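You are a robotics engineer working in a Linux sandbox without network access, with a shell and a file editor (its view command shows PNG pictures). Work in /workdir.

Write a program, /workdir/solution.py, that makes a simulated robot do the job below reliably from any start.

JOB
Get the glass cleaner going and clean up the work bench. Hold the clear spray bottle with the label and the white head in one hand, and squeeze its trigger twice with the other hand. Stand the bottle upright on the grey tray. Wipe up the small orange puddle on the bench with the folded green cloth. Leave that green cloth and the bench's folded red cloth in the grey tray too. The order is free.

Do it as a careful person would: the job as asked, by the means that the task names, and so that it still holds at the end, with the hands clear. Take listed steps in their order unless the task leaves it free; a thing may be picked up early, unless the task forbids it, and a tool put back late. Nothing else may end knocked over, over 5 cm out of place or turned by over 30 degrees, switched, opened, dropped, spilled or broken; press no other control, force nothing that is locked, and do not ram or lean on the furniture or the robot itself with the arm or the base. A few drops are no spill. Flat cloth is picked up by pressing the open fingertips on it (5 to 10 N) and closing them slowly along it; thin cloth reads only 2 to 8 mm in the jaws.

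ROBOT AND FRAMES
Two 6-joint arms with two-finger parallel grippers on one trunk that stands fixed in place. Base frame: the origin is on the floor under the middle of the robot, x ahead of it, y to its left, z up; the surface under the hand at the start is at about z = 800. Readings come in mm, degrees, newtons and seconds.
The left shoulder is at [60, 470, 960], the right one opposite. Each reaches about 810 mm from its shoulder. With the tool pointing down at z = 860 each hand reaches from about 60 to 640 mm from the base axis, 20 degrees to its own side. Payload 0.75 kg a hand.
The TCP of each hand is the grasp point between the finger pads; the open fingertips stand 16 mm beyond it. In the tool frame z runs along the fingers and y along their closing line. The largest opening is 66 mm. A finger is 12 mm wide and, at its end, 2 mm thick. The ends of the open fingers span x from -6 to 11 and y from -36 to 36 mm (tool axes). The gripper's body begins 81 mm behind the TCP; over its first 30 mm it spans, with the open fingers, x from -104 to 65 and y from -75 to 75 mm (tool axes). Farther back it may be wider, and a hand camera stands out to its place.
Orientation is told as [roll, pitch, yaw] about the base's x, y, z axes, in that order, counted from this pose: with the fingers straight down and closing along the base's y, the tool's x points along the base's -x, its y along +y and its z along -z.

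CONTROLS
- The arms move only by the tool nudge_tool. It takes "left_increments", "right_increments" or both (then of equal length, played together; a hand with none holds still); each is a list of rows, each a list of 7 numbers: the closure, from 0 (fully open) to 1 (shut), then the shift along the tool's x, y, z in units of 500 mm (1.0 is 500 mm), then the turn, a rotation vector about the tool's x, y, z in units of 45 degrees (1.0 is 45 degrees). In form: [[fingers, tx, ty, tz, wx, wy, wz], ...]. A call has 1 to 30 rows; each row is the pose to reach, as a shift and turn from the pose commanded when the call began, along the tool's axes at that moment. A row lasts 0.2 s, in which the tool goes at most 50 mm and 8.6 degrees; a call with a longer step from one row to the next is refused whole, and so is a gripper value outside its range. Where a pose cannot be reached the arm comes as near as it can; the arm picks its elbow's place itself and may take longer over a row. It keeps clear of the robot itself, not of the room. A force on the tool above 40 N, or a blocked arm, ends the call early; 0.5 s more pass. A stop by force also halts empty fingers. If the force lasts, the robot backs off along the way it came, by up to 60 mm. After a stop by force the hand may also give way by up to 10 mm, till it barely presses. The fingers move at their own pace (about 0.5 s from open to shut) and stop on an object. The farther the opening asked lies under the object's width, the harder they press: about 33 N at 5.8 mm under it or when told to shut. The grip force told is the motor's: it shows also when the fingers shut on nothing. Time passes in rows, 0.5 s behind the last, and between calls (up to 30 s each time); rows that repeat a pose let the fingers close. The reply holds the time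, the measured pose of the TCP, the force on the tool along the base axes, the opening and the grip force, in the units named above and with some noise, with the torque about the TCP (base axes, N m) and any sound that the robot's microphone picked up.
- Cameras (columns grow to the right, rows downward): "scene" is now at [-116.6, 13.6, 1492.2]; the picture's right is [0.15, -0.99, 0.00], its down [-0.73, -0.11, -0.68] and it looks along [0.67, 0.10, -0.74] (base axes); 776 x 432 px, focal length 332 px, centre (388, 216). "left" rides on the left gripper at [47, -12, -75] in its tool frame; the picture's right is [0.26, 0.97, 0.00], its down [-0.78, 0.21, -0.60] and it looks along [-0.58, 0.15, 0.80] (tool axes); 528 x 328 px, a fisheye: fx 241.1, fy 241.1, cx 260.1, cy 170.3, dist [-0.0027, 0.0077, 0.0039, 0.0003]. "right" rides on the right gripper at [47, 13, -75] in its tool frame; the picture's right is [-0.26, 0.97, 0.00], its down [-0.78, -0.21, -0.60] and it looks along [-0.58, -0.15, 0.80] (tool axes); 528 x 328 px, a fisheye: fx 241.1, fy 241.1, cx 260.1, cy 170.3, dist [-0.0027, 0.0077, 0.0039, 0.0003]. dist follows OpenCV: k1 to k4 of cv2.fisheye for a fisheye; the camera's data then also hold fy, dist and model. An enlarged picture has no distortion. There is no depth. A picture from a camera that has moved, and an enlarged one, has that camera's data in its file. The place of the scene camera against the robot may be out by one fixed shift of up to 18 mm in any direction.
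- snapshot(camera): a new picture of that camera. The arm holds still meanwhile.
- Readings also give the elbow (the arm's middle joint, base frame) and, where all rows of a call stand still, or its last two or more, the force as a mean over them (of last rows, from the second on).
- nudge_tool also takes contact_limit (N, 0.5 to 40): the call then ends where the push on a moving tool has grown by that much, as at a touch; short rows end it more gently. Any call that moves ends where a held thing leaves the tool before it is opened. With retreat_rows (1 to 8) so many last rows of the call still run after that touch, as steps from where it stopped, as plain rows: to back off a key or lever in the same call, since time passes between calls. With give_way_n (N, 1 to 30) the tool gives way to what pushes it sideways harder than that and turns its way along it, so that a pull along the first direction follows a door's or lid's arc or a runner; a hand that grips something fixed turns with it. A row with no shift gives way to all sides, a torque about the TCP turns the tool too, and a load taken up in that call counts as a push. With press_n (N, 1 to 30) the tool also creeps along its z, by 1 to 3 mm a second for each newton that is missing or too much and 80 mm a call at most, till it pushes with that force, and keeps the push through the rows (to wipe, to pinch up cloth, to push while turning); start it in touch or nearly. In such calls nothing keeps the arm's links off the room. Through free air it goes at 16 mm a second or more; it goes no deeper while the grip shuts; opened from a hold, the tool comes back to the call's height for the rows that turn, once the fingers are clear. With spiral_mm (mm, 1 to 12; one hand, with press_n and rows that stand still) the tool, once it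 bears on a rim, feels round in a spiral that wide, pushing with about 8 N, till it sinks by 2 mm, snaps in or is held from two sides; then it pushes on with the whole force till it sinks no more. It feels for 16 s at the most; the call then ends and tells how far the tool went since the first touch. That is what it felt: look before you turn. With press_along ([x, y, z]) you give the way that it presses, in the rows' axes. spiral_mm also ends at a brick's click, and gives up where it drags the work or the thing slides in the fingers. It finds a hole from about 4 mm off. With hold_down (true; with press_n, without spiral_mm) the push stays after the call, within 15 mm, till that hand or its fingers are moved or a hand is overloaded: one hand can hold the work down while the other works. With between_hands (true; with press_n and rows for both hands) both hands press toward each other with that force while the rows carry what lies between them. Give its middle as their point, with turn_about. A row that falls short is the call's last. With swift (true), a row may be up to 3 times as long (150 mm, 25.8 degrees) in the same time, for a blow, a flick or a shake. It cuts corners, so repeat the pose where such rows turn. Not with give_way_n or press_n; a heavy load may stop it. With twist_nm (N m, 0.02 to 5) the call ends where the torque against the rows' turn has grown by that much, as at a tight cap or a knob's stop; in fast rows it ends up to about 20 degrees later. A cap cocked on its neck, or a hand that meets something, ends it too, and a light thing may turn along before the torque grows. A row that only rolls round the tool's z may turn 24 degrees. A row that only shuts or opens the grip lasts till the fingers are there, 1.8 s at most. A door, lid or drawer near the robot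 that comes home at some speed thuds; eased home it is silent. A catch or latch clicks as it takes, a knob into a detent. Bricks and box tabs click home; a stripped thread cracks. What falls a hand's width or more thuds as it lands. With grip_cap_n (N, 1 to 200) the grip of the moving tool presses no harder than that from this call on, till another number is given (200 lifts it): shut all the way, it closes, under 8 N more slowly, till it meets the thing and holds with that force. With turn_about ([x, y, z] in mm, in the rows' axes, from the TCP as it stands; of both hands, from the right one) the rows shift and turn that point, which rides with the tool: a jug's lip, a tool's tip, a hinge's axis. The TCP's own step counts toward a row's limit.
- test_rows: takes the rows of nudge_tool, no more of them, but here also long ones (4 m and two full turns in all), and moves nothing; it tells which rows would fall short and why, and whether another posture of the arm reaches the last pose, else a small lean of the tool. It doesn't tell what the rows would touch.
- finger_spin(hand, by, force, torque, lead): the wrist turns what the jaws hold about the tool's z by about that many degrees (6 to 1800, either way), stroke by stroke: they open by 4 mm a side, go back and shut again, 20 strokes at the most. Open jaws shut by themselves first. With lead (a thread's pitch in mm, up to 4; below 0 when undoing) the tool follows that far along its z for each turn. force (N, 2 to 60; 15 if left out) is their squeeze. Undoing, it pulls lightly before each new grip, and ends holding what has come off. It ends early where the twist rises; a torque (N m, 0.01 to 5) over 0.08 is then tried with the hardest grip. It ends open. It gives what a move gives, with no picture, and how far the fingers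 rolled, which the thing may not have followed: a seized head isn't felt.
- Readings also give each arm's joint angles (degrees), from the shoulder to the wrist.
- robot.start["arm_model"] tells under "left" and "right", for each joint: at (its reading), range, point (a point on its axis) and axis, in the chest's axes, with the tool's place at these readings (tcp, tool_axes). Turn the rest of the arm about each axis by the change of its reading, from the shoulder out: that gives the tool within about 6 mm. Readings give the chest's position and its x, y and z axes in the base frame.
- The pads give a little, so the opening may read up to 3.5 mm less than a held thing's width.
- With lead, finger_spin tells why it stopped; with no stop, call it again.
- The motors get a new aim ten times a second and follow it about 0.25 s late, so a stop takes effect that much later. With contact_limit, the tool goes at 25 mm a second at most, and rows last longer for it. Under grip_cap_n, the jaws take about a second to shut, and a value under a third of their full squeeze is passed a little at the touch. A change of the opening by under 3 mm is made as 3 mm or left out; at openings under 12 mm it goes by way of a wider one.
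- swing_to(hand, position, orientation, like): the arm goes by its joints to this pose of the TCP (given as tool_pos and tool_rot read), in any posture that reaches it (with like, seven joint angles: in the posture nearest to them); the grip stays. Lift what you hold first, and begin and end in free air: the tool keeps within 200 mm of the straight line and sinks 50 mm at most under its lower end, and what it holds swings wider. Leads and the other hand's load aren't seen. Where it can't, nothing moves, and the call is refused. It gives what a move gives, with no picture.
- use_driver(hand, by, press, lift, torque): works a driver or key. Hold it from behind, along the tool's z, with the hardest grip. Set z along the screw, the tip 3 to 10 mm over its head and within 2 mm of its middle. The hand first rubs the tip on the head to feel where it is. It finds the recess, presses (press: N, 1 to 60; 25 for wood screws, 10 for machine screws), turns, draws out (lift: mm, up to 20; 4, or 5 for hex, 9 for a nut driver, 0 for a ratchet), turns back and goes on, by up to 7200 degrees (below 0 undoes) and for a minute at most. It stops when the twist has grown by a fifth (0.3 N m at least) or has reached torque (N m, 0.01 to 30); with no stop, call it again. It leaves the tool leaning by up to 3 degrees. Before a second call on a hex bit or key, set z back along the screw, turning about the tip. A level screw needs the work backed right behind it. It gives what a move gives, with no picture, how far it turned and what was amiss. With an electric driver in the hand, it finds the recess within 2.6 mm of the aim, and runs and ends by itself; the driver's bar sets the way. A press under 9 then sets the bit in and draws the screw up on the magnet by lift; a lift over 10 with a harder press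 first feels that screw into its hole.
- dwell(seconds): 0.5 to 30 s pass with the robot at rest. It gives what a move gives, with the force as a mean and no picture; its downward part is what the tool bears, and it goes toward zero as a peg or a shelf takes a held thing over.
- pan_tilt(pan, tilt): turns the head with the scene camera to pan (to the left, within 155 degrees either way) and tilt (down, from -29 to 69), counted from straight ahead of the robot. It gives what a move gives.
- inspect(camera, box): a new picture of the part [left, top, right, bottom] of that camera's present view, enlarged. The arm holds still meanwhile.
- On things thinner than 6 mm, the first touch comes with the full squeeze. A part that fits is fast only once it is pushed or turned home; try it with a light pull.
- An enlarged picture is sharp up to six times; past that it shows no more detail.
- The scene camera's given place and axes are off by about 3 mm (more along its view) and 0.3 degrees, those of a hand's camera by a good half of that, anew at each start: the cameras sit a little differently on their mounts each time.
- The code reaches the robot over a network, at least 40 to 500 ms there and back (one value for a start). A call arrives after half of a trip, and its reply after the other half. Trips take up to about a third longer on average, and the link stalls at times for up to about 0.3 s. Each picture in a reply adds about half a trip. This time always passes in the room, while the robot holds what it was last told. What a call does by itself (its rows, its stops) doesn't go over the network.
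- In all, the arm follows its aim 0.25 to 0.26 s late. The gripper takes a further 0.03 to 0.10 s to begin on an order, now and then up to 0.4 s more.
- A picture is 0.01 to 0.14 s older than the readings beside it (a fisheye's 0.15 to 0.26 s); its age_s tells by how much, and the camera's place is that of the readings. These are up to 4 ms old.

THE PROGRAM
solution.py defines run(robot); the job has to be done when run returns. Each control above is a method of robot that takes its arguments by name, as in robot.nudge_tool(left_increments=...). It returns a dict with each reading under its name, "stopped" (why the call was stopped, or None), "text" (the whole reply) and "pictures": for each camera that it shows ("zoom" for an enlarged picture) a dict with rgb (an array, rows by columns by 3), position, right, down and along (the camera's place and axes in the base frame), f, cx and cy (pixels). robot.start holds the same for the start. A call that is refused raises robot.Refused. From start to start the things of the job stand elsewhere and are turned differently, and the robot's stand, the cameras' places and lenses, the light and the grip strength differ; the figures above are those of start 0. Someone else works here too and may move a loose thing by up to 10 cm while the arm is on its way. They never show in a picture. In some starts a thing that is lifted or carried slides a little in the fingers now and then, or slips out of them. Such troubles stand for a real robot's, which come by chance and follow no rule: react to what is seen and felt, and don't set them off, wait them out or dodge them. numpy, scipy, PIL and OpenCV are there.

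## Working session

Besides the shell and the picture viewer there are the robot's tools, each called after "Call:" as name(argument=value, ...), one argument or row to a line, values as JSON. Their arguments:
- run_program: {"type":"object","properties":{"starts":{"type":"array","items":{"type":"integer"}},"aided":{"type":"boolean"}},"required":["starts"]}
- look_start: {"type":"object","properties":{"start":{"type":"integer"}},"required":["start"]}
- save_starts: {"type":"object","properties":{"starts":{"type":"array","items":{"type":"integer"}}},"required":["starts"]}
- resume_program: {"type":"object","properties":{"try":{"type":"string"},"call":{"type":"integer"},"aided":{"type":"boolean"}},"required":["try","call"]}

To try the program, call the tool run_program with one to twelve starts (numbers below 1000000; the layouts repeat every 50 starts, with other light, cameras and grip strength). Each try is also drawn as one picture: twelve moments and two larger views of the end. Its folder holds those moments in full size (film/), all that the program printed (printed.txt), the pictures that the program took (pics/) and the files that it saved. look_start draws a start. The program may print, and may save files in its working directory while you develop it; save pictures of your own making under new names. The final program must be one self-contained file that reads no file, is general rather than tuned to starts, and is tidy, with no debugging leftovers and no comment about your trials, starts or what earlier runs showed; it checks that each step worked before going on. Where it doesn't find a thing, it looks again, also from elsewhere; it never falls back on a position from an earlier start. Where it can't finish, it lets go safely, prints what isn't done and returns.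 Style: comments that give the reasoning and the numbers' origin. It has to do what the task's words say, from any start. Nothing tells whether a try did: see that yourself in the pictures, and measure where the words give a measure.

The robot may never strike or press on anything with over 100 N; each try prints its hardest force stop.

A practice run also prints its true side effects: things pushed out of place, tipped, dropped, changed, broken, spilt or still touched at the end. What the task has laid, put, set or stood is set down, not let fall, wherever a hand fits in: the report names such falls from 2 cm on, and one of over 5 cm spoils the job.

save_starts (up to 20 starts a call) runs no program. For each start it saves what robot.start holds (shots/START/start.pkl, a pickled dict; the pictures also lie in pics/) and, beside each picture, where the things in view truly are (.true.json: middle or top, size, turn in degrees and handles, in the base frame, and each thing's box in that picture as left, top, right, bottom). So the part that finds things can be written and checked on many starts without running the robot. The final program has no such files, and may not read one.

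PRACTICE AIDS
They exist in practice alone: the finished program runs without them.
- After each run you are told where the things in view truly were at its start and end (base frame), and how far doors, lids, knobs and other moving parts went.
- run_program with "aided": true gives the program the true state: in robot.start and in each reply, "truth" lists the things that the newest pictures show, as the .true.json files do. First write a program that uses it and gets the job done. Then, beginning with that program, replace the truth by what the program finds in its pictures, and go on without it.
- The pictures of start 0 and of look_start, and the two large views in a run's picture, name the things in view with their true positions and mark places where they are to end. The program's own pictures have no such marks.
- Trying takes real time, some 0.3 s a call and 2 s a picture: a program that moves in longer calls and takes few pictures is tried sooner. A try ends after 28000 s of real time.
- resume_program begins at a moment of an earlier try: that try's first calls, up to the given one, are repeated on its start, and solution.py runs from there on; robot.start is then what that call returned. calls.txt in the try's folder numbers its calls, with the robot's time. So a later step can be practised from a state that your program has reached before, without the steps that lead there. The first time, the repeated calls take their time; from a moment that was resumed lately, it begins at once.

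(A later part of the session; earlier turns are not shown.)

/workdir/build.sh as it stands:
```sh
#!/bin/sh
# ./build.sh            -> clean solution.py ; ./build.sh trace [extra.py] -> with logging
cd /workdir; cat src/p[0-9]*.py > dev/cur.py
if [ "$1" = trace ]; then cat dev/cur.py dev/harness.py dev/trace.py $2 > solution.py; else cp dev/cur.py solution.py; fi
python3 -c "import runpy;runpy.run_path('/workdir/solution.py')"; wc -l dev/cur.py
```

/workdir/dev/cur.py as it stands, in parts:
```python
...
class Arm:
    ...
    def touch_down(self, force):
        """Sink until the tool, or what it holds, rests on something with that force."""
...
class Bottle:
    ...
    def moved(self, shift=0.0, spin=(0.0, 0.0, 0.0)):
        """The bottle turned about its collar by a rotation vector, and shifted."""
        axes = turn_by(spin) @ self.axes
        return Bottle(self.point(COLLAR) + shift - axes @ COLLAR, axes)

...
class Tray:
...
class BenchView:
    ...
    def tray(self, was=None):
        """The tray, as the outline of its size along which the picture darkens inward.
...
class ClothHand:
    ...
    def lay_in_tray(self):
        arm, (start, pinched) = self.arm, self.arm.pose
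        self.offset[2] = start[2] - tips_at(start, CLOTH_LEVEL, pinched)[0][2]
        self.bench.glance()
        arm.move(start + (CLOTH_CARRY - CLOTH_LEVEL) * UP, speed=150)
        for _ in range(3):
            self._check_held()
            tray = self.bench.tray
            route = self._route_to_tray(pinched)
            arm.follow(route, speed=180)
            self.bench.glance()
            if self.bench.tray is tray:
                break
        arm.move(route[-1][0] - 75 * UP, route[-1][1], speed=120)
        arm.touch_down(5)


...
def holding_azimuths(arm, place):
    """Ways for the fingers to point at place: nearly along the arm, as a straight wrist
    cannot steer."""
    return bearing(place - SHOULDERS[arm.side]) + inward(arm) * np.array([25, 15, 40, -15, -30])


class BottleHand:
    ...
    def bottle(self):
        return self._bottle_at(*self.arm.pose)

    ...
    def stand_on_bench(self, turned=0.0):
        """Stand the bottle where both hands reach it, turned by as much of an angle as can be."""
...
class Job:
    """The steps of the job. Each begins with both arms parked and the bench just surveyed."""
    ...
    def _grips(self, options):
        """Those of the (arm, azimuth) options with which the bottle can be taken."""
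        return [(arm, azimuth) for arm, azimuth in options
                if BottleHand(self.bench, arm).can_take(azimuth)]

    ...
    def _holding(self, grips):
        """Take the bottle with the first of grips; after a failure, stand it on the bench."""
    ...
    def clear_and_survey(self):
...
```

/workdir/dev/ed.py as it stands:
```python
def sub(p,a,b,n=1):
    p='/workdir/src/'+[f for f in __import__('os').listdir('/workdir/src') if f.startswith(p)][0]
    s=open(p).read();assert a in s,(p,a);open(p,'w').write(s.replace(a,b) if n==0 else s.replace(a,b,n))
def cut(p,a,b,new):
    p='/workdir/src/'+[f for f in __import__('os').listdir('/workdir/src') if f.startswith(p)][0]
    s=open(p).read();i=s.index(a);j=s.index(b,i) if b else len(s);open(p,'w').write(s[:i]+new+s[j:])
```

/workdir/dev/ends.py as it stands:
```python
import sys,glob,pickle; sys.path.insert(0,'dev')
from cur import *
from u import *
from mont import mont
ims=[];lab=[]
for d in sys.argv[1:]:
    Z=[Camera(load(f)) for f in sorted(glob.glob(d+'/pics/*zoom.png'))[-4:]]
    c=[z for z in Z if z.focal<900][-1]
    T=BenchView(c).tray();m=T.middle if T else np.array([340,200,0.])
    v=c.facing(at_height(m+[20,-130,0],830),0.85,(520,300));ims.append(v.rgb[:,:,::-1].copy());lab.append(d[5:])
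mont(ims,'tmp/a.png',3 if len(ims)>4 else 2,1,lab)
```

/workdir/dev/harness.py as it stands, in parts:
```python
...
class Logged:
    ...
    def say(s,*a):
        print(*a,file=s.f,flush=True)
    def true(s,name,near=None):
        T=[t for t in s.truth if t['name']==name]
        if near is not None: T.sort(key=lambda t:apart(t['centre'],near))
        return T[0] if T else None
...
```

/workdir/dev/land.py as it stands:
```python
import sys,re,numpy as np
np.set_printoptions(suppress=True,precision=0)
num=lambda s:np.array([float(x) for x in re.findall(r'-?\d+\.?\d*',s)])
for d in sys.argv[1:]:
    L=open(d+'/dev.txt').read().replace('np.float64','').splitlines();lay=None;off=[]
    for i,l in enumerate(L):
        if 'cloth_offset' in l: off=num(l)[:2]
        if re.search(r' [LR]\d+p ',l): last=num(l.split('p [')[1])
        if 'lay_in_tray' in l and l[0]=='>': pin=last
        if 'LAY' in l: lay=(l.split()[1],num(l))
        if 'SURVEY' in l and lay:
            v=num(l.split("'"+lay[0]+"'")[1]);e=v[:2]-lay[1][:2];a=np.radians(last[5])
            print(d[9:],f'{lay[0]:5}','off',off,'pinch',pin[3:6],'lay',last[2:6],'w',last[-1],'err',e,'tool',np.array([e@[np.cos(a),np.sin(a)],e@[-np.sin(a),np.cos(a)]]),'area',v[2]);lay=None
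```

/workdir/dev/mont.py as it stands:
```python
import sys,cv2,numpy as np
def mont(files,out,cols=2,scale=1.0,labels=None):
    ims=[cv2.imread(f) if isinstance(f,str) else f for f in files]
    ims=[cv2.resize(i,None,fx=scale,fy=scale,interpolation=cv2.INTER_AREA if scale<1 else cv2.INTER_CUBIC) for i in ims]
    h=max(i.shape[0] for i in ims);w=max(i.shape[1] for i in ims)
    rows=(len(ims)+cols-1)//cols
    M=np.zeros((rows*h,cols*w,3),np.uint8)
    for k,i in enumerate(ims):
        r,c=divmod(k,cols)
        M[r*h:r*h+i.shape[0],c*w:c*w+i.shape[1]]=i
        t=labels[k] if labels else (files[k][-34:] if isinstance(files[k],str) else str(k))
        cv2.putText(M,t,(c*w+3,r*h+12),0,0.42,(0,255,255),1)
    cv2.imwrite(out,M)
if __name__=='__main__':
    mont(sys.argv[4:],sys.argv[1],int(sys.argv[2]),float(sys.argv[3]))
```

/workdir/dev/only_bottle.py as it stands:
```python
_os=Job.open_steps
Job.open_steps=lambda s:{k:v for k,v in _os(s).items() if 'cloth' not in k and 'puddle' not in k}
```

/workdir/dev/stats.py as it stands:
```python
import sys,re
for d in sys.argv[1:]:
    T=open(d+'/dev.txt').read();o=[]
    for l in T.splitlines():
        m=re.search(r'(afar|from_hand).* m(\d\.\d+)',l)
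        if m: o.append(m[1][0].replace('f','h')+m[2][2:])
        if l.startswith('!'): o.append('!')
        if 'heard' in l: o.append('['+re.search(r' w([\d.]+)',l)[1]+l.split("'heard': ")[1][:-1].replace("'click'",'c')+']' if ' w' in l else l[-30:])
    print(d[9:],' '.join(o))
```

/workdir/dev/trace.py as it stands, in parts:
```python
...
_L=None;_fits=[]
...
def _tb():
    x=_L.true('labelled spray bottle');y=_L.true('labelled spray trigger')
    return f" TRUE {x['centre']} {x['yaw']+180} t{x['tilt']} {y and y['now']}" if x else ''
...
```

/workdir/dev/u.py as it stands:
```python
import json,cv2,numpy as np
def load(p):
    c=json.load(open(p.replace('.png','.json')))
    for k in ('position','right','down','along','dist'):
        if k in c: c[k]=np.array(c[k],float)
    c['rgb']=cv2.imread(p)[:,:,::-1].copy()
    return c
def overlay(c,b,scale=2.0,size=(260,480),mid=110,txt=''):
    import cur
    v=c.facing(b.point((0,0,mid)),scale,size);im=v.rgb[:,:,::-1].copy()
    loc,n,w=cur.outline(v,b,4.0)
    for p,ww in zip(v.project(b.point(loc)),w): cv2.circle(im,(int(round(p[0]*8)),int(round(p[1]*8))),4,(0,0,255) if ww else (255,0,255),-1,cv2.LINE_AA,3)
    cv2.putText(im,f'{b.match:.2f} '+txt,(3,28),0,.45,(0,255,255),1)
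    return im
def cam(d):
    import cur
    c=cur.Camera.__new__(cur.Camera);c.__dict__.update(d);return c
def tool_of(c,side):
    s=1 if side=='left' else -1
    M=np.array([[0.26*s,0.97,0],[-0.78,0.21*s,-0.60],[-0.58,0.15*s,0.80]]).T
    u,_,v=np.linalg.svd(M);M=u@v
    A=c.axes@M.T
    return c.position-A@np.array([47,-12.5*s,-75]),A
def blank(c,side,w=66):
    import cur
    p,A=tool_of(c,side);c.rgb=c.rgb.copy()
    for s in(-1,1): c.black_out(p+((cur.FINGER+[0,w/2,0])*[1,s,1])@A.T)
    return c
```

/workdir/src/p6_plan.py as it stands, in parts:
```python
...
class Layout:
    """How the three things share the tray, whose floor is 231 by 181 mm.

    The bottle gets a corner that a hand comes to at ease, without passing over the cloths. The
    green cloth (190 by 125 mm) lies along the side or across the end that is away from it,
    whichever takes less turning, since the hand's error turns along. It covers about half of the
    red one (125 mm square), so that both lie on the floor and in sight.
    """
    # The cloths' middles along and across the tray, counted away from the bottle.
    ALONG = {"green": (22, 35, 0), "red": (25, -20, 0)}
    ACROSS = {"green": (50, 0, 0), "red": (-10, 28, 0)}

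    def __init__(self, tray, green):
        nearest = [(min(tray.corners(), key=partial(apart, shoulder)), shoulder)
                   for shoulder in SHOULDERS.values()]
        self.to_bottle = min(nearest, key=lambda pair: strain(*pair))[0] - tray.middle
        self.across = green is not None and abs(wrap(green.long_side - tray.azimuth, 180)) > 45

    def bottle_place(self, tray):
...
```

View /workdir/tmp/a.png

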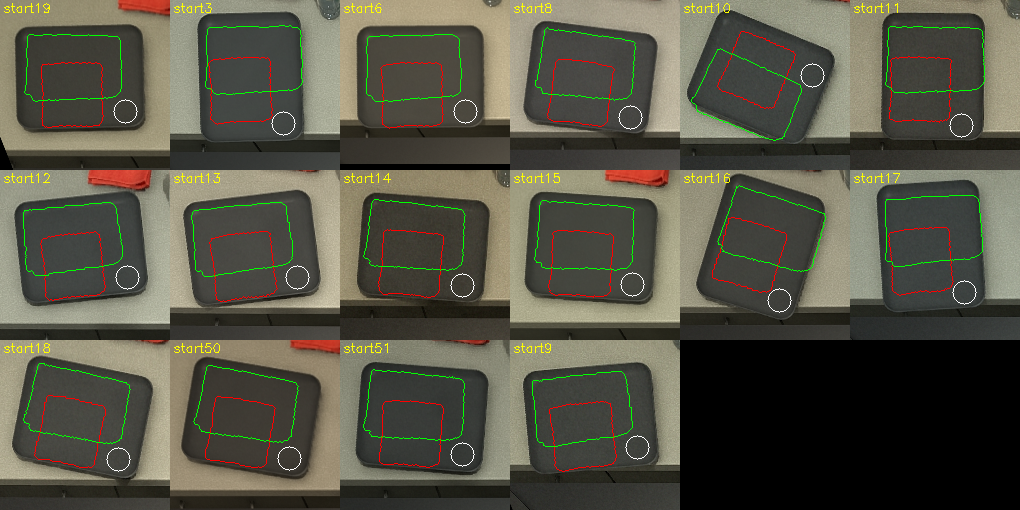

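Call:
run_program(
  starts=[60,62,66,69,52,63,64,59],
  aided=true,
)

```text
start 60: the program ran to its end; ended at 249 s after 168 calls; force stops 0; side effects: none; picture: runs/011_start60/film.png
truly, at the start (base frame, mm): labelled spray bottle middle [480.0, -50.0, 882.0], turned -90.0 degrees; labelled spray trigger middle [480.0, -25.0, 974.0], turned to -0.0 degrees (shut 0.0, open 22.0); tray middle [343.0, 224.0, 808.0], turned 68.0 degrees; cleaning cloth middle [504.0, -203.0, 809.0], its own corners [[445.0, -104.0, 802.0], [444.0, -120.0, 807.0], [429.0, -119.0, 810.0], [454.0, -108.0, 816.0]], 29% lying open; cleaning cloth middle [569.0, 69.0, 806.0], its own corners [[516.0, 141.0, 802.0], [512.0, 130.0, 802.0], [512.0, 132.0, 806.0], [521.0, 139.0, 807.0]], 27% lying open; labelled spray head middle [480.0, -44.0, 906.0], turned -90.0 degrees
truly, at the end (base frame, mm): labelled spray bottle middle [360.0, 130.0, 886.0], turned -97.0 degrees; labelled spray trigger middle [363.0, 154.0, 978.0], turned to -0.0 degrees (shut 0.0, open 22.0); tray middle [343.0, 224.0, 808.0], turned 68.0 degrees; cleaning cloth middle [315.0, 247.0, 827.0], its own corners [[326.0, 257.0, 817.0], [300.0, 342.0, 806.0], [295.0, 352.0, 808.0], [325.0, 349.0, 811.0]], 24% lying open; cleaning cloth middle [374.0, 232.0, 810.0], its own corners [[334.0, 312.0, 806.0], [331.0, 303.0, 807.0], [332.0, 306.0, 810.0], [349.0, 311.0, 805.0]], 26% lying open; labelled spray head middle [361.0, 136.0, 910.0], turned -97.0 degrees
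truly, parts that move: labelled spray trigger turns from 0 (shut) to 22 (open) degrees: -0 at the start, -0 to 22 on the way, -0 at the end; hand wash bottle pump slides from 0 (shut) to 13 (open) mm: -0 at the start, -0 to -0 on the way, -0 at the end; right cupboard door turns from 0 (shut) to 95 (open) degrees: 0 at the start, 0 to 0 on the way, 0 at the end; left cupboard door turns from 0 (shut) to 95 (open) degrees: 0 at the start, 0 to 0 on the way, 0 at the end; top right drawer slides from 0 (shut) to 400 (open) mm: 0 at the start, 0 to 0 on the way, 0 at the end; top left drawer slides from 0 (shut) to 400 (open) mm: 0 at the start, 0 to 0 on the way, 0 at the end
All steps are done.
real 1632

start 62: the program ran to its end; ended at 301 s after 165 calls; force stops 0; side effects: none; picture: runs/011_start62/film.png
truly, at the start (base frame, mm): labelled spray bottle middle [480.0, -50.0, 882.0], turned -90.0 degrees; labelled spray trigger middle [480.0, -25.0, 974.0], turned to -0.0 degrees (shut 0.0, open 22.0); tray middle [376.0, 151.0, 808.0], turned 96.0 degrees; cleaning cloth middle [504.0, -203.0, 809.0], its own corners [[445.0, -104.0, 802.0], [444.0, -120.0, 807.0], [429.0, -119.0, 810.0], [454.0, -108.0, 816.0]], 29% lying open; cleaning cloth middle [569.0, 69.0, 806.0], its own corners [[516.0, 141.0, 802.0], [512.0, 130.0, 802.0], [512.0, 132.0, 806.0], [521.0, 139.0, 807.0]], 27% lying open; labelled spray head middle [480.0, -44.0, 906.0], turned -90.0 degrees; top left drawer middle [440.0, 335.0, 667.0], slid to 0.0 (shut 0.0, open 400.0)
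truly, at the end (base frame, mm): labelled spray bottle middle [334.0, 67.0, 886.0], turned -93.0 degrees; labelled spray trigger middle [335.0, 92.0, 978.0], turned to -0.0 degrees (shut 0.0, open 22.0); tray middle [376.0, 151.0, 808.0], turned 96.0 degrees; cleaning cloth middle [407.0, 167.0, 827.0], its own corners [[388.0, 177.0, 816.0], [352.0, 198.0, 814.0], [342.0, 201.0, 815.0], [343.0, 245.0, 823.0]], 23% lying open; cleaning cloth middle [356.0, 168.0, 810.0], its own corners [[287.0, 222.0, 807.0], [284.0, 210.0, 806.0], [284.0, 214.0, 809.0], [296.0, 226.0, 810.0]], 27% lying open
truly, parts that move: labelled spray trigger turns from 0 (shut) to 22 (open) degrees: -0 at the start, -0 to 22 on the way, -0 at the end; top left drawer slides from 0 (shut) to 400 (open) mm: 0 at the start, 0 to 0 on the way, 0 at the end; hand wash bottle pump slides from 0 (shut) to 13 (open) mm: -0 at the start, -0 to -0 on the way, -0 at the end; right cupboard door turns from 0 (shut) to 95 (open) degrees: 0 at the start, 0 to 0 on the way, 0 at the end; left cupboard door turns from 0 (shut) to 95 (open) degrees: 0 at the start, 0 to 0 on the way, 0 at the end; top right drawer slides from 0 (shut) to 400 (open) mm: 0 at the start, 0 to 0 on the way, 0 at the end
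All steps are done.
real 1755

start 66: the program ran to its end; ended at 289 s after 168 calls; force stops 0; side effects: none; picture: runs/011_start66/film.png
truly, at the start (base frame, mm): labelled spray bottle middle [480.0, 50.0, 882.0], turned -90.0 degrees; labelled spray trigger middle [480.0, 75.0, 974.0], turned to -0.0 degrees (shut 0.0, open 22.0); tray middle [341.0, 240.0, 808.0], turned -17.0 degrees; cleaning cloth middle [504.0, -103.0, 809.0], its own corners [[445.0, -4.0, 802.0], [444.0, -20.0, 807.0], [429.0, -19.0, 810.0], [454.0, -8.0, 816.0]], 29% lying open; cleaning cloth middle [569.0, 169.0, 806.0], its own corners [[516.0, 241.0, 802.0], [512.0, 230.0, 802.0], [512.0, 232.0, 806.0], [521.0, 239.0, 807.0]], 27% lying open; labelled spray head middle [480.0, 56.0, 906.0], turned -90.0 degrees
truly, at the end (base frame, mm): labelled spray bottle middle [279.0, 201.0, 886.0], turned -89.0 degrees; labelled spray trigger middle [278.0, 226.0, 978.0], turned to -0.0 degrees (shut 0.0, open 22.0); tray middle [341.0, 240.0, 808.0], turned -17.0 degrees; cleaning cloth middle [385.0, 219.0, 819.0], its own corners [[365.0, 264.0, 816.0], [342.0, 302.0, 829.0], [333.0, 311.0, 833.0], [362.0, 316.0, 826.0]], 25% lying open; cleaning cloth middle [319.0, 295.0, 816.0], its own corners [[287.0, 360.0, 817.0], [284.0, 357.0, 813.0], [286.0, 358.0, 818.0], [297.0, 363.0, 820.0]], 23% lying open; labelled spray head middle [279.0, 207.0, 910.0], turned -89.0 degrees
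truly, parts that move: labelled spray trigger turns from 0 (shut) to 22 (open) degrees: -0 at the start, -0 to 22 on the way, -0 at the end; hand wash bottle pump slides from 0 (shut) to 13 (open) mm: -0 at the start, -0 to -0 on the way, -0 at the end; right cupboard door turns from 0 (shut) to 95 (open) degrees: 0 at the start, 0 to 0 on the way, 0 at the end; left cupboard door turns from 0 (shut) to 95 (open) degrees: 0 at the start, 0 to 0 on the way, 0 at the end; top right drawer slides from 0 (shut) to 400 (open) mm: 0 at the start, 0 to 0 on the way, 0 at the end; top left drawer slides from 0 (shut) to 400 (open) mm: 0 at the start, 0 to 0 on the way, 0 at the end
All steps are done.
real 1713

start 69: the program ran to its end; ended at 248 s after 169 calls; force stops 0; side effects: none; picture: runs/011_start69/film.png
truly, at the start (base frame, mm): labelled spray bottle middle [480.0, 50.0, 882.0], turned -90.0 degrees; labelled spray trigger middle [480.0, 75.0, 974.0], turned to -0.0 degrees (shut 0.0, open 22.0); tray middle [368.0, 312.0, 808.0], turned 91.0 degrees; cleaning cloth middle [504.0, -103.0, 809.0], its own corners [[445.0, -4.0, 802.0], [444.0, -20.0, 807.0], [429.0, -19.0, 810.0], [454.0, -8.0, 816.0]], 29% lying open; cleaning cloth middle [569.0, 169.0, 806.0], its own corners [[516.0, 241.0, 802.0], [512.0, 230.0, 802.0], [512.0, 232.0, 806.0], [521.0, 239.0, 807.0]], 27% lying open; labelled spray head middle [480.0, 56.0, 906.0], turned -90.0 degrees; top left drawer middle [440.0, 435.0, 667.0], slid to 0.0 (shut 0.0, open 400.0)
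truly, at the end (base frame, mm): labelled spray bottle middle [311.0, 232.0, 886.0], turned -90.0 degrees; labelled spray trigger middle [311.0, 257.0, 978.0], turned to -0.0 degrees (shut 0.0, open 22.0); tray middle [368.0, 312.0, 808.0], turned 91.0 degrees; cleaning cloth middle [404.0, 321.0, 827.0], its own corners [[363.0, 338.0, 815.0], [339.0, 365.0, 817.0], [322.0, 374.0, 824.0], [347.0, 392.0, 823.0]], 23% lying open; cleaning cloth middle [346.0, 330.0, 810.0], its own corners [[286.0, 395.0, 807.0], [281.0, 384.0, 807.0], [282.0, 385.0, 810.0], [293.0, 395.0, 812.0]], 26% lying open; labelled spray head middle [311.0, 238.0, 910.0], turned -90.0 degrees
truly, parts that move: labelled spray trigger turns from 0 (shut) to 22 (open) degrees: -0 at the start, -0 to 22 on the way, -0 at the end; top left drawer slides from 0 (shut) to 400 (open) mm: 0 at the start, 0 to 0 on the way, 0 at the end; hand wash bottle pump slides from 0 (shut) to 13 (open) mm: -0 at the start, -0 to -0 on the way, -0 at the end; right cupboard door turns from 0 (shut) to 95 (open) degrees: 0 at the start, 0 to 0 on the way, 0 at the end; left cupboard door turns from 0 (shut) to 95 (open) degrees: 0 at the start, 0 to 0 on the way, 0 at the end; top right drawer slides from 0 (shut) to 400 (open) mm: 0 at the start, 0 to 0 on the way, 0 at the end
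All steps are done.
real 1637

start 52: the program ran to its end; ended at 317 s after 170 calls; force stops 0; side effects: none; picture: runs/011_start52/film.png
truly, at the start (base frame, mm): labelled spray bottle middle [480.0, 100.0, 882.0], turned -90.0 degrees; tray middle [358.0, 259.0, 808.0], turned 178.0 degrees; cleaning cloth middle [504.0, -53.0, 809.0], its own corners [[445.0, 46.0, 802.0], [444.0, 30.0, 807.0], [429.0, 31.0, 810.0], [454.0, 42.0, 816.0]], 29% lying open; cleaning cloth middle [569.0, 219.0, 806.0], its own corners [[516.0, 291.0, 802.0], [512.0, 280.0, 802.0], [512.0, 282.0, 806.0], [521.0, 289.0, 807.0]], 27% lying open; labelled spray head middle [480.0, 106.0, 906.0], turned -90.0 degrees
truly, at the end (base frame, mm): labelled spray bottle middle [268.0, 201.0, 886.0], turned -88.0 degrees; labelled spray trigger middle [268.0, 226.0, 978.0], turned to -0.0 degrees (shut 0.0, open 22.0); tray middle [358.0, 259.0, 808.0], turned 178.0 degrees; cleaning cloth middle [409.0, 250.0, 823.0], its own corners [[385.0, 274.0, 815.0], [363.0, 302.0, 815.0], [338.0, 317.0, 816.0], [360.0, 334.0, 824.0]], 24% lying open; cleaning cloth middle [347.0, 282.0, 810.0], its own corners [[293.0, 351.0, 806.0], [289.0, 343.0, 808.0], [290.0, 345.0, 811.0], [300.0, 353.0, 812.0]], 27% lying open; labelled spray head middle [268.0, 207.0, 910.0], turned -88.0 degrees
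truly, parts that move: labelled spray trigger turns from 0 (shut) to 22 (open) degrees: -0 at the start, -0 to 22 on the way, -0 at the end; hand wash bottle pump slides from 0 (shut) to 13 (open) mm: -0 at the start, -0 to -0 on the way, -0 at the end; right cupboard door turns from 0 (shut) to 95 (open) degrees: 0 at the start, 0 to 0 on the way, 0 at the end; left cupboard door turns from 0 (shut) to 95 (open) degrees: 0 at the start, 0 to 0 on the way, 0 at the end; top right drawer slides from 0 (shut) to 400 (open) mm: 0 at the start, 0 to 0 on the way, 0 at the end; top left drawer slides from 0 (shut) to 400 (open) mm: 0 at the start, 0 to 0 on the way, 0 at the end
All steps are done.
real 1788

start 63: the program ran to its end; ended at 248 s after 163 calls; force stops 0; side effects: none; picture: runs/011_start63/film.png
truly, at the start (base frame, mm): labelled spray bottle middle [480.0, -50.0, 882.0], turned -90.0 degrees; labelled spray trigger middle [480.0, -25.0, 974.0], turned to -0.0 degrees (shut 0.0, open 22.0); tray middle [341.0, 151.0, 808.0], turned 97.0 degrees; cleaning cloth middle [504.0, -203.0, 809.0], its own corners [[445.0, -104.0, 802.0], [444.0, -120.0, 807.0], [429.0, -119.0, 810.0], [454.0, -108.0, 816.0]], 29% lying open; cleaning cloth middle [569.0, 69.0, 806.0], its own corners [[516.0, 141.0, 802.0], [512.0, 130.0, 802.0], [512.0, 132.0, 806.0], [521.0, 139.0, 807.0]], 27% lying open; labelled spray head middle [480.0, -44.0, 906.0], turned -90.0 degrees; top left drawer middle [440.0, 335.0, 667.0], slid to 0.0 (shut 0.0, open 400.0); squeegee middle [640.0, 440.0, 812.0], turned -2.0 degrees
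truly, at the end (base frame, mm): labelled spray bottle middle [297.0, 73.0, 886.0], turned -90.0 degrees; labelled spray trigger middle [297.0, 98.0, 978.0], turned to -0.0 degrees (shut 0.0, open 22.0); tray middle [341.0, 151.0, 808.0], turned 97.0 degrees; cleaning cloth middle [364.0, 171.0, 832.0], its own corners [[345.0, 197.0, 815.0], [322.0, 208.0, 815.0], [309.0, 214.0, 815.0], [311.0, 251.0, 822.0]], 19% lying open; cleaning cloth middle [317.0, 168.0, 810.0], its own corners [[245.0, 219.0, 806.0], [243.0, 206.0, 806.0], [244.0, 211.0, 810.0], [252.0, 223.0, 811.0]], 26% lying open
truly, parts that move: labelled spray trigger turns from 0 (shut) to 22 (open) degrees: -0 at the start, -0 to 22 on the way, -0 at the end; top left drawer slides from 0 (shut) to 400 (open) mm: 0 at the start, 0 to 0 on the way, 0 at the end; hand wash bottle pump slides from 0 (shut) to 13 (open) mm: -0 at the start, -0 to -0 on the way, -0 at the end; right cupboard door turns from 0 (shut) to 95 (open) degrees: 0 at the start, 0 to 0 on the way, 0 at the end; left cupboard door turns from 0 (shut) to 95 (open) degrees: 0 at the start, 0 to 0 on the way, 0 at the end; top right drawer slides from 0 (shut) to 400 (open) mm: 0 at the start, 0 to 0 on the way, 0 at the end
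All steps are done.
real 1567

start 64: the program ran to its end; ended at 247 s after 167 calls; force stops 0; side effects: none; picture: runs/011_start64/film.png
truly, at the start (base frame, mm): labelled spray bottle middle [480.0, -50.0, 882.0], turned -90.0 degrees; labelled spray trigger middle [480.0, -25.0, 974.0], turned to -0.0 degrees (shut 0.0, open 22.0); tray middle [327.0, 119.0, 808.0], turned 86.0 degrees; cleaning cloth middle [504.0, -203.0, 809.0], its own corners [[445.0, -104.0, 802.0], [444.0, -120.0, 807.0], [429.0, -119.0, 810.0], [454.0, -108.0, 816.0]], 29% lying open; cleaning cloth middle [569.0, 69.0, 806.0], its own corners [[516.0, 141.0, 802.0], [512.0, 130.0, 802.0], [512.0, 132.0, 806.0], [521.0, 139.0, 807.0]], 27% lying open; labelled spray head middle [480.0, -44.0, 906.0], turned -90.0 degrees; worn scouring pad middle [640.0, -785.0, 805.0]; top right drawer middle [440.0, -635.0, 667.0], slid to 0.0 (shut 0.0, open 400.0); top left drawer middle [440.0, 335.0, 667.0], slid to 0.0 (shut 0.0, open 400.0); cleaning cloth middle [642.0, -563.0, 802.0], its own corners [[482.0, -418.0, 801.0], [497.0, -700.0, 801.0], [783.0, -696.0, 804.0], [770.0, -414.0, 801.0]], 100% lying open
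truly, at the end (base frame, mm): labelled spray bottle middle [261.0, 45.0, 886.0], turned -88.0 degrees; labelled spray trigger middle [260.0, 70.0, 978.0], turned to -0.0 degrees (shut 0.0, open 22.0); tray middle [327.0, 119.0, 808.0], turned 86.0 degrees; cleaning cloth middle [353.0, 132.0, 824.0], its own corners [[329.0, 145.0, 815.0], [304.0, 179.0, 815.0], [283.0, 213.0, 822.0], [311.0, 225.0, 826.0]], 25% lying open; cleaning cloth middle [296.0, 145.0, 810.0], its own corners [[243.0, 215.0, 805.0], [243.0, 209.0, 808.0], [244.0, 212.0, 811.0], [258.0, 221.0, 812.0]], 26% lying open
truly, parts that move: labelled spray trigger turns from 0 (shut) to 22 (open) degrees: -0 at the start, -0 to 22 on the way, -0 at the end; top right drawer slides from 0 (shut) to 400 (open) mm: 0 at the start, 0 to 0 on the way, 0 at the end; top left drawer slides from 0 (shut) to 400 (open) mm: 0 at the start, 0 to 0 on the way, 0 at the end; hand wash bottle pump slides from 0 (shut) to 13 (open) mm: -0 at the start, -0 to -0 on the way, -0 at the end; right cupboard door turns from 0 (shut) to 95 (open) degrees: 0 at the start, 0 to 0 on the way, 0 at the end; left cupboard door turns from 0 (shut) to 95 (open) degrees: 0 at the start, 0 to 0 on the way, 0 at the end
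All steps are done.
real 1549

start 59: the program ran to its end; ended at 263 s after 166 calls; force stops 0; side effects: none; picture: runs/011_start59/film.png
truly, at the start (base frame, mm): labelled spray bottle middle [480.0, 100.0, 882.0], turned -90.0 degrees; tray middle [314.0, 283.0, 808.0], turned 95.0 degrees; cleaning cloth middle [504.0, -53.0, 809.0], its own corners [[445.0, 46.0, 802.0], [444.0, 30.0, 807.0], [429.0, 31.0, 810.0], [454.0, 42.0, 816.0]], 29% lying open; cleaning cloth middle [569.0, 219.0, 806.0], its own corners [[516.0, 291.0, 802.0], [512.0, 280.0, 802.0], [512.0, 282.0, 806.0], [521.0, 289.0, 807.0]], 27% lying open; labelled spray head middle [480.0, 106.0, 906.0], turned -90.0 degrees; top left drawer middle [440.0, 485.0, 667.0], slid to 0.0 (shut 0.0, open 400.0)
truly, at the end (base frame, mm): labelled spray bottle middle [268.0, 201.0, 886.0], turned -82.0 degrees; labelled spray trigger middle [265.0, 226.0, 978.0], turned to -0.0 degrees (shut 0.0, open 22.0); tray middle [314.0, 283.0, 808.0], turned 95.0 degrees; cleaning cloth middle [334.0, 296.0, 833.0], its own corners [[314.0, 322.0, 815.0], [283.0, 339.0, 815.0], [255.0, 355.0, 815.0], [283.0, 378.0, 819.0]], 19% lying open; cleaning cloth middle [295.0, 296.0, 811.0], its own corners [[229.0, 345.0, 805.0], [229.0, 345.0, 808.0], [227.0, 347.0, 810.0], [235.0, 357.0, 811.0]], 26% lying open; labelled spray head middle [267.0, 207.0, 910.0], turned -82.0 degrees
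truly, parts that move: top left drawer slides from 0 (shut) to 400 (open) mm: 0 at the start, 0 to 0 on the way, 0 at the end; labelled spray trigger turns from 0 (shut) to 22 (open) degrees: -0 at the start, -0 to 22 on the way, -0 at the end; hand wash bottle pump slides from 0 (shut) to 13 (open) mm: -0 at the start, -0 to -0 on the way, -0 at the end; right cupboard door turns from 0 (shut) to 95 (open) degrees: 0 at the start, 0 to 0 on the way, 0 at the end; left cupboard door turns from 0 (shut) to 95 (open) degrees: 0 at the start, 0 to 0 on the way, 0 at the end; top right drawer slides from 0 (shut) to 400 (open) mm: 0 at the start, 0 to 0 on the way, 0 at the end
All steps are done.
real 1606
```

```bash
cd /workdir && cp -r src tmp/src_011; python3 dev/land.py runs/011_* | awk '{$3="";print}' | sed 's/pinch.*lay/lay/' | cut -c1-130; python3 dev/stats.py runs/011_*; python3 dev/ends.py runs/011_*
```

```text
start52 red  [ 2. -3.] lay [828. 0. -1. -1.] w 8.7 err [ 5. -1.] tool [ 5. -1.] area 16044.0
start52 green  [ -6. -13.] lay [839. 1. -7. -92.] w 14.1 err [13. 1.] tool [-1. 13.] area 20452.0
start59 red  [14. -2.] lay [828. 0. -7. 6.] w 9.2 err [11. -4.] tool [10. -5.] area 15232.0
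start59 green  [ 6. -22.] lay [846. 0. -6. -84.] w 14.2 err [-2. 4.] tool [-4. -2.] area 17044.0
start60 red  [17. -2.] lay [831. 0. -28. -43.] w 8.7 err [11. 0.] tool [8. 8.] area 14988.0
start60 green  [ 10. -23.] lay [ 845. 0. -22. -113.] w 13.7 err [8. 3.] tool [-6. 6.] area 21324.0
start62 red  [20. -7.] lay [830. 0. -27. -14.] w 8.6 err [ 8. -3.] tool [ 8. -1.] area 15780.0
start62 green  [ 11. -30.] lay [844. 1. -35. -85.] w 13.7 err [12. -3.] tool [ 4. 11.] area 19004.0
start63 red  [ 5. -4.] lay [828. 0. -27. -13.] w 8.7 err [ 4. -2.] tool [ 5. -1.] area 15388.0
start63 green  [ 2. -23.] lay [846. 1. -27. -84.] w 14.5 err [2. 5.] tool [-5. 3.] area 16380.0
start64 red  [ 6. -3.] lay [829. 0. -22. -25.] w 8.8 err [ 4. -6.] tool [ 6. -3.] area 14656.0
start64 green  [ 10. -29.] lay [850. 0. -38. -95.] w 12.2 err [1. 2.] tool [-2. 1.] area 20464.0
start66 red  [27. 2.] lay [830. 0. -18. 3.] w 8.4 err [ 0. 15.] tool [ 1. 15.] area 14196.0
start66 green  [ 13. -16.] lay [ 831. 0. -14. -106.] w 13.6 err [10. -1.] tool [-1. 10.] area 21404.0
start69 red  [ 7. -7.] lay [828. 0. -12. 2.] w 9.5 err [ 7. -4.] tool [ 6. -5.] area 16268.0
start69 green  [ -7. -28.] lay [844. 1. -6. -88.] w 15.0 err [18. -9.] tool [ 9. 18.] area 18656.0
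start52 a75 a73 a73 a73 a76 a73 a74 a78 a72 a76 a42 a64 a67 a71 a76 a73 h65 h74 h75 h72 a71 a76 a73 h78 h78 h77 h79 h78 [33.1c] h74 h74 [33.8c] a74 a69 a74 a76 a78 a85 a82 a87
start59 a70 a67 a67 a67 a69 a67 a67 a73 a66 a69 a42 a57 a60 a67 a69 a67 h62 h73 h76 h68 a69 a70 a73 a69 h79 h81 h80 h77 h77 [34.6c] h79 [35.0c] a70 a67 a72 a73 a79 a83
start60 a65 a63 a63 a63 a66 a62 a61 a62 a64 a66 a33 a47 a55 a65 a66 a63 h56 h56 h75 h76 h62 h62 a63 a68 a69 a69 h81 h84 h82 h81 h80 [34.9c] h77 [34.9c] a68 a65 a61 a61 a68 a71
start62 a69 a65 a65 a66 a70 a65 a62 a65 a65 a70 a30 a53 a59 a64 a70 a65 h61 h75 h73 h69 a67 a71 a71 h81 h83 h81 h80 h78 [34.7c] h78 h77 [35.5c] a69 a71 a72 a74 a79
start63 a74 a71 a72 a72 a74 a70 a68 a70 a71 a74 a31 a59 a63 a71 a75 a71 h64 h70 h77 h66 a75 a75 a77 h81 h80 h79 h80 h79 [33.6c] h77 [34.4c] a75 a74 a74 a75 a76 a82
start64 a68 a67 a67 a67 a71 a67 a66 a67 a66 a70 a36 a54 a62 a68 a70 a68 h68 h74 h74 h71 a70 a72 a75 h83 h79 h82 h81 h80 [33.6c] h77 h76 [34.6c] a71 a76 a75 a71 a77 a84 a87
start66 a68 a62 a63 a64 a69 a62 a60 a65 a63 a68 a29 a45 a51 a62 a68 a63 h76 h76 h74 h75 a66 a67 a67 h82 h84 h75 h77 h77 [33.6c] h81 [33.2c] a68 a64 a61 a68 a72 a77 a82
start69 a73 a69 a69 a69 a73 a66 a65 a73 a68 a73 a33 a51 a60 a69 a69 a73 a68 h67 h76 h75 h74 a72 a73 a73 h82 h82 h82 h81 h78 [34.0c] h79 [34.7c] a75 a75 a72 a72 a77 a79 a85
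```

View /workdir/tmp/a.png

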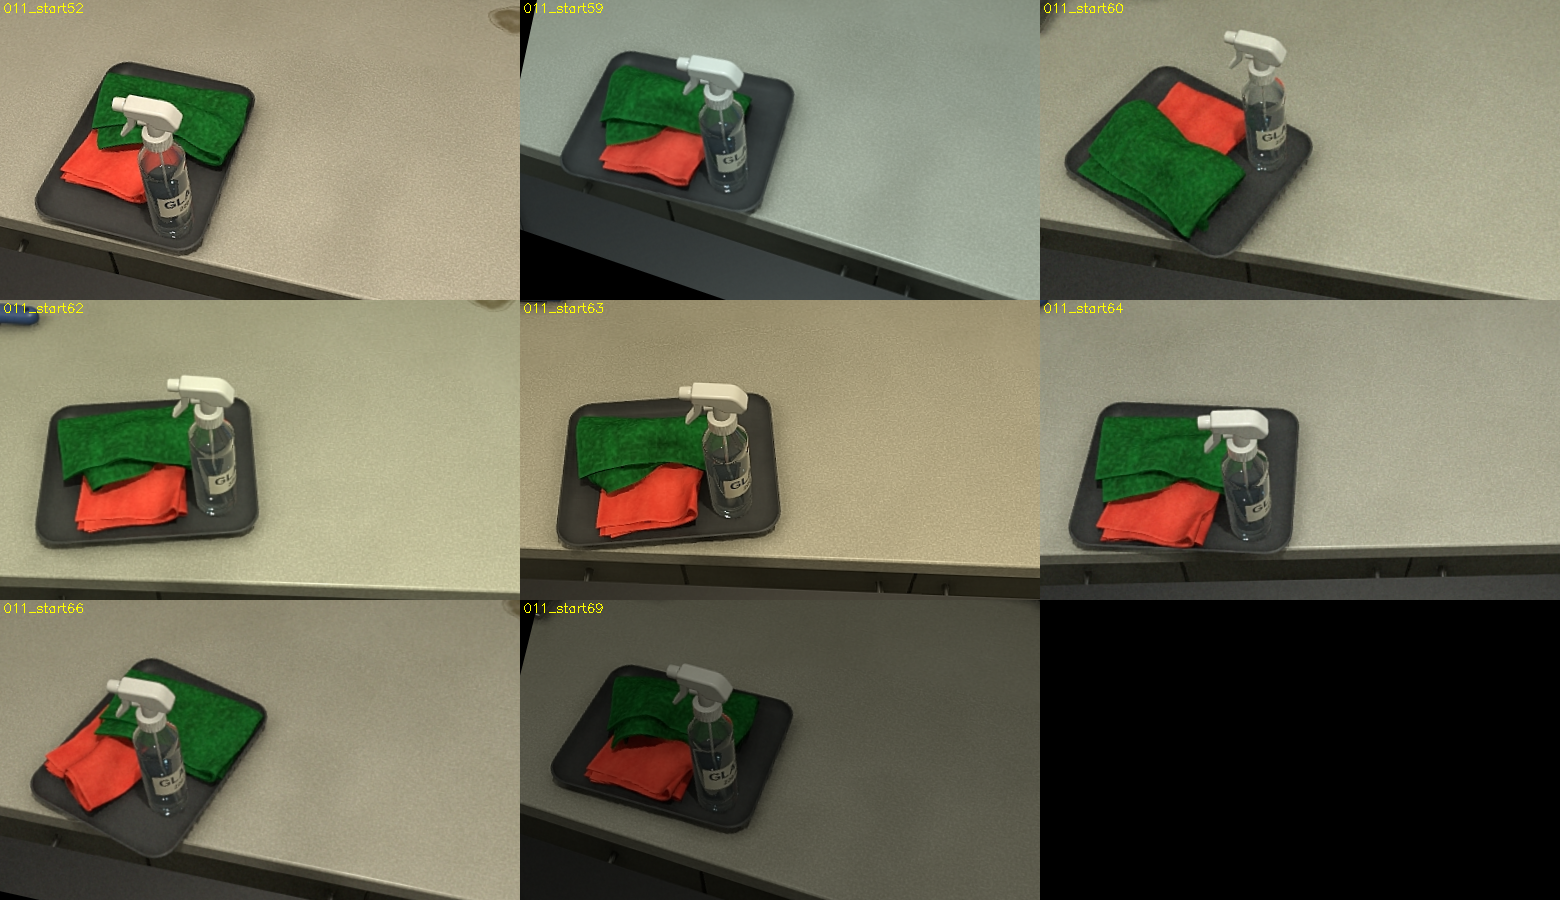

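```bash
cd /workdir && python3 - <<'EOF'
import sys,json; sys.path.insert(0,'dev')
from ed import *
s=open('src/p6_plan.py').read()
if '(25, -20, 0)' in s:
    sub('p6','"red": (25, -20, 0)','"red": (25, -26, 0)')
    sub('p6','"red": (-10, 28, 0)','"red": (-15, 27, 0)')
    sub('p7','arm.touch_down(5)','arm.touch_down(7)')
T={}
for k in range(20):
    for c in ('scene','left','right'):
        for t in json.load(open(f'shots/{k}/pics/000_{c}.true.json'))['things']:
            if t['name']=='tray': T[(int(t['centre'][0]),int(t['centre'][1]))]=k
print(T)
open('dev/layouts.py','w').write(f'_LAY={T}\ndef _layout(): return _LAY.get(tuple(int(v) for v in _L.true("tray")["centre"][:2]))\n')
EOF
cat > dev/scramble_b.py <<'EOF'

_work=Job.work
def _shift(job,side,place,turned):
    global BETWEEN_ARMS
    keep=BETWEEN_ARMS;BETWEEN_ARMS=np.array([*place,800.])
    arm=[a for a in job.rig.arms if a.side==side][0]
    try:
        with job._holding(job._grips((arm,a) for a in holding_azimuths(arm,job.bench.bottle.foot))) as h: h.stand_on_bench(turned)
    except Failed as e: print('scramble',e)
    BETWEEN_ARMS=keep;job.clear_and_survey()
def _once(cls,name,before):
    f=getattr(cls,name)
    def g(s,*a,**k):
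        setattr(cls,name,f);before(s);return f(s,*a,**k)
    setattr(cls,name,g)
def _w(job):
    job.clear_and_survey();k=_layout()
    if k==0: _shift(job,'right',(470,-40),-90)
    if k==2: _shift(job,'left',(590,40),60)
    if k==3: _shift(job,'left',(480,100),-90);_shift(job,'left',(480,100),-90)
    if k==4: _shift(job,'left',(460,20),90);_shift(job,'left',(460,20),40)
    if k==5: _once(Job,'prime',lambda j:setattr(j.bench,'bottle',j.bench.bottle.moved([-50,-70,0],(0,0,-20))))
    if k==7: _once(BottleHand,'stand_in_tray',lambda h:setattr(h.bench,'tray',Tray(h.bench.tray.middle+[50,-70,0],h.bench.tray.azimuth+15)))
    if k==19:
        global strain
        job.squeezes=2;st=strain
        strain=lambda p,s:st(p,s)+2000*(s[1]<0)
    print('scrambled',k,_tb());_L.say('==== SCRAMBLED',k)
    _work(job)
Job.work=_w
EOF
./build.sh trace "dev/only_bottle.py dev/nl.py dev/layouts.py dev/scramble_b.py" 2>/dev/null; echo > dev/nl.py; ./build.sh trace "dev/only_bottle.py dev/nl.py dev/layouts.py dev/scramble_b.py"
```

```text
{(367, 265): 0, (347, 148): 1, (358, 259): 2, (334, 257): 3, (338, 163): 4, (375, 148): 5, (308, 243): 6, (373, 246): 7, (333, 165): 8, (314, 283): 9, (343, 224): 10, (333, 119): 11, (376, 151): 12, (341, 151): 13, (327, 119): 14, (372, 264): 15, (341, 240): 16, (327, 256): 17, (345, 184): 18, (368, 312): 19}
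1703 dev/cur.py
1703 dev/cur.py
```

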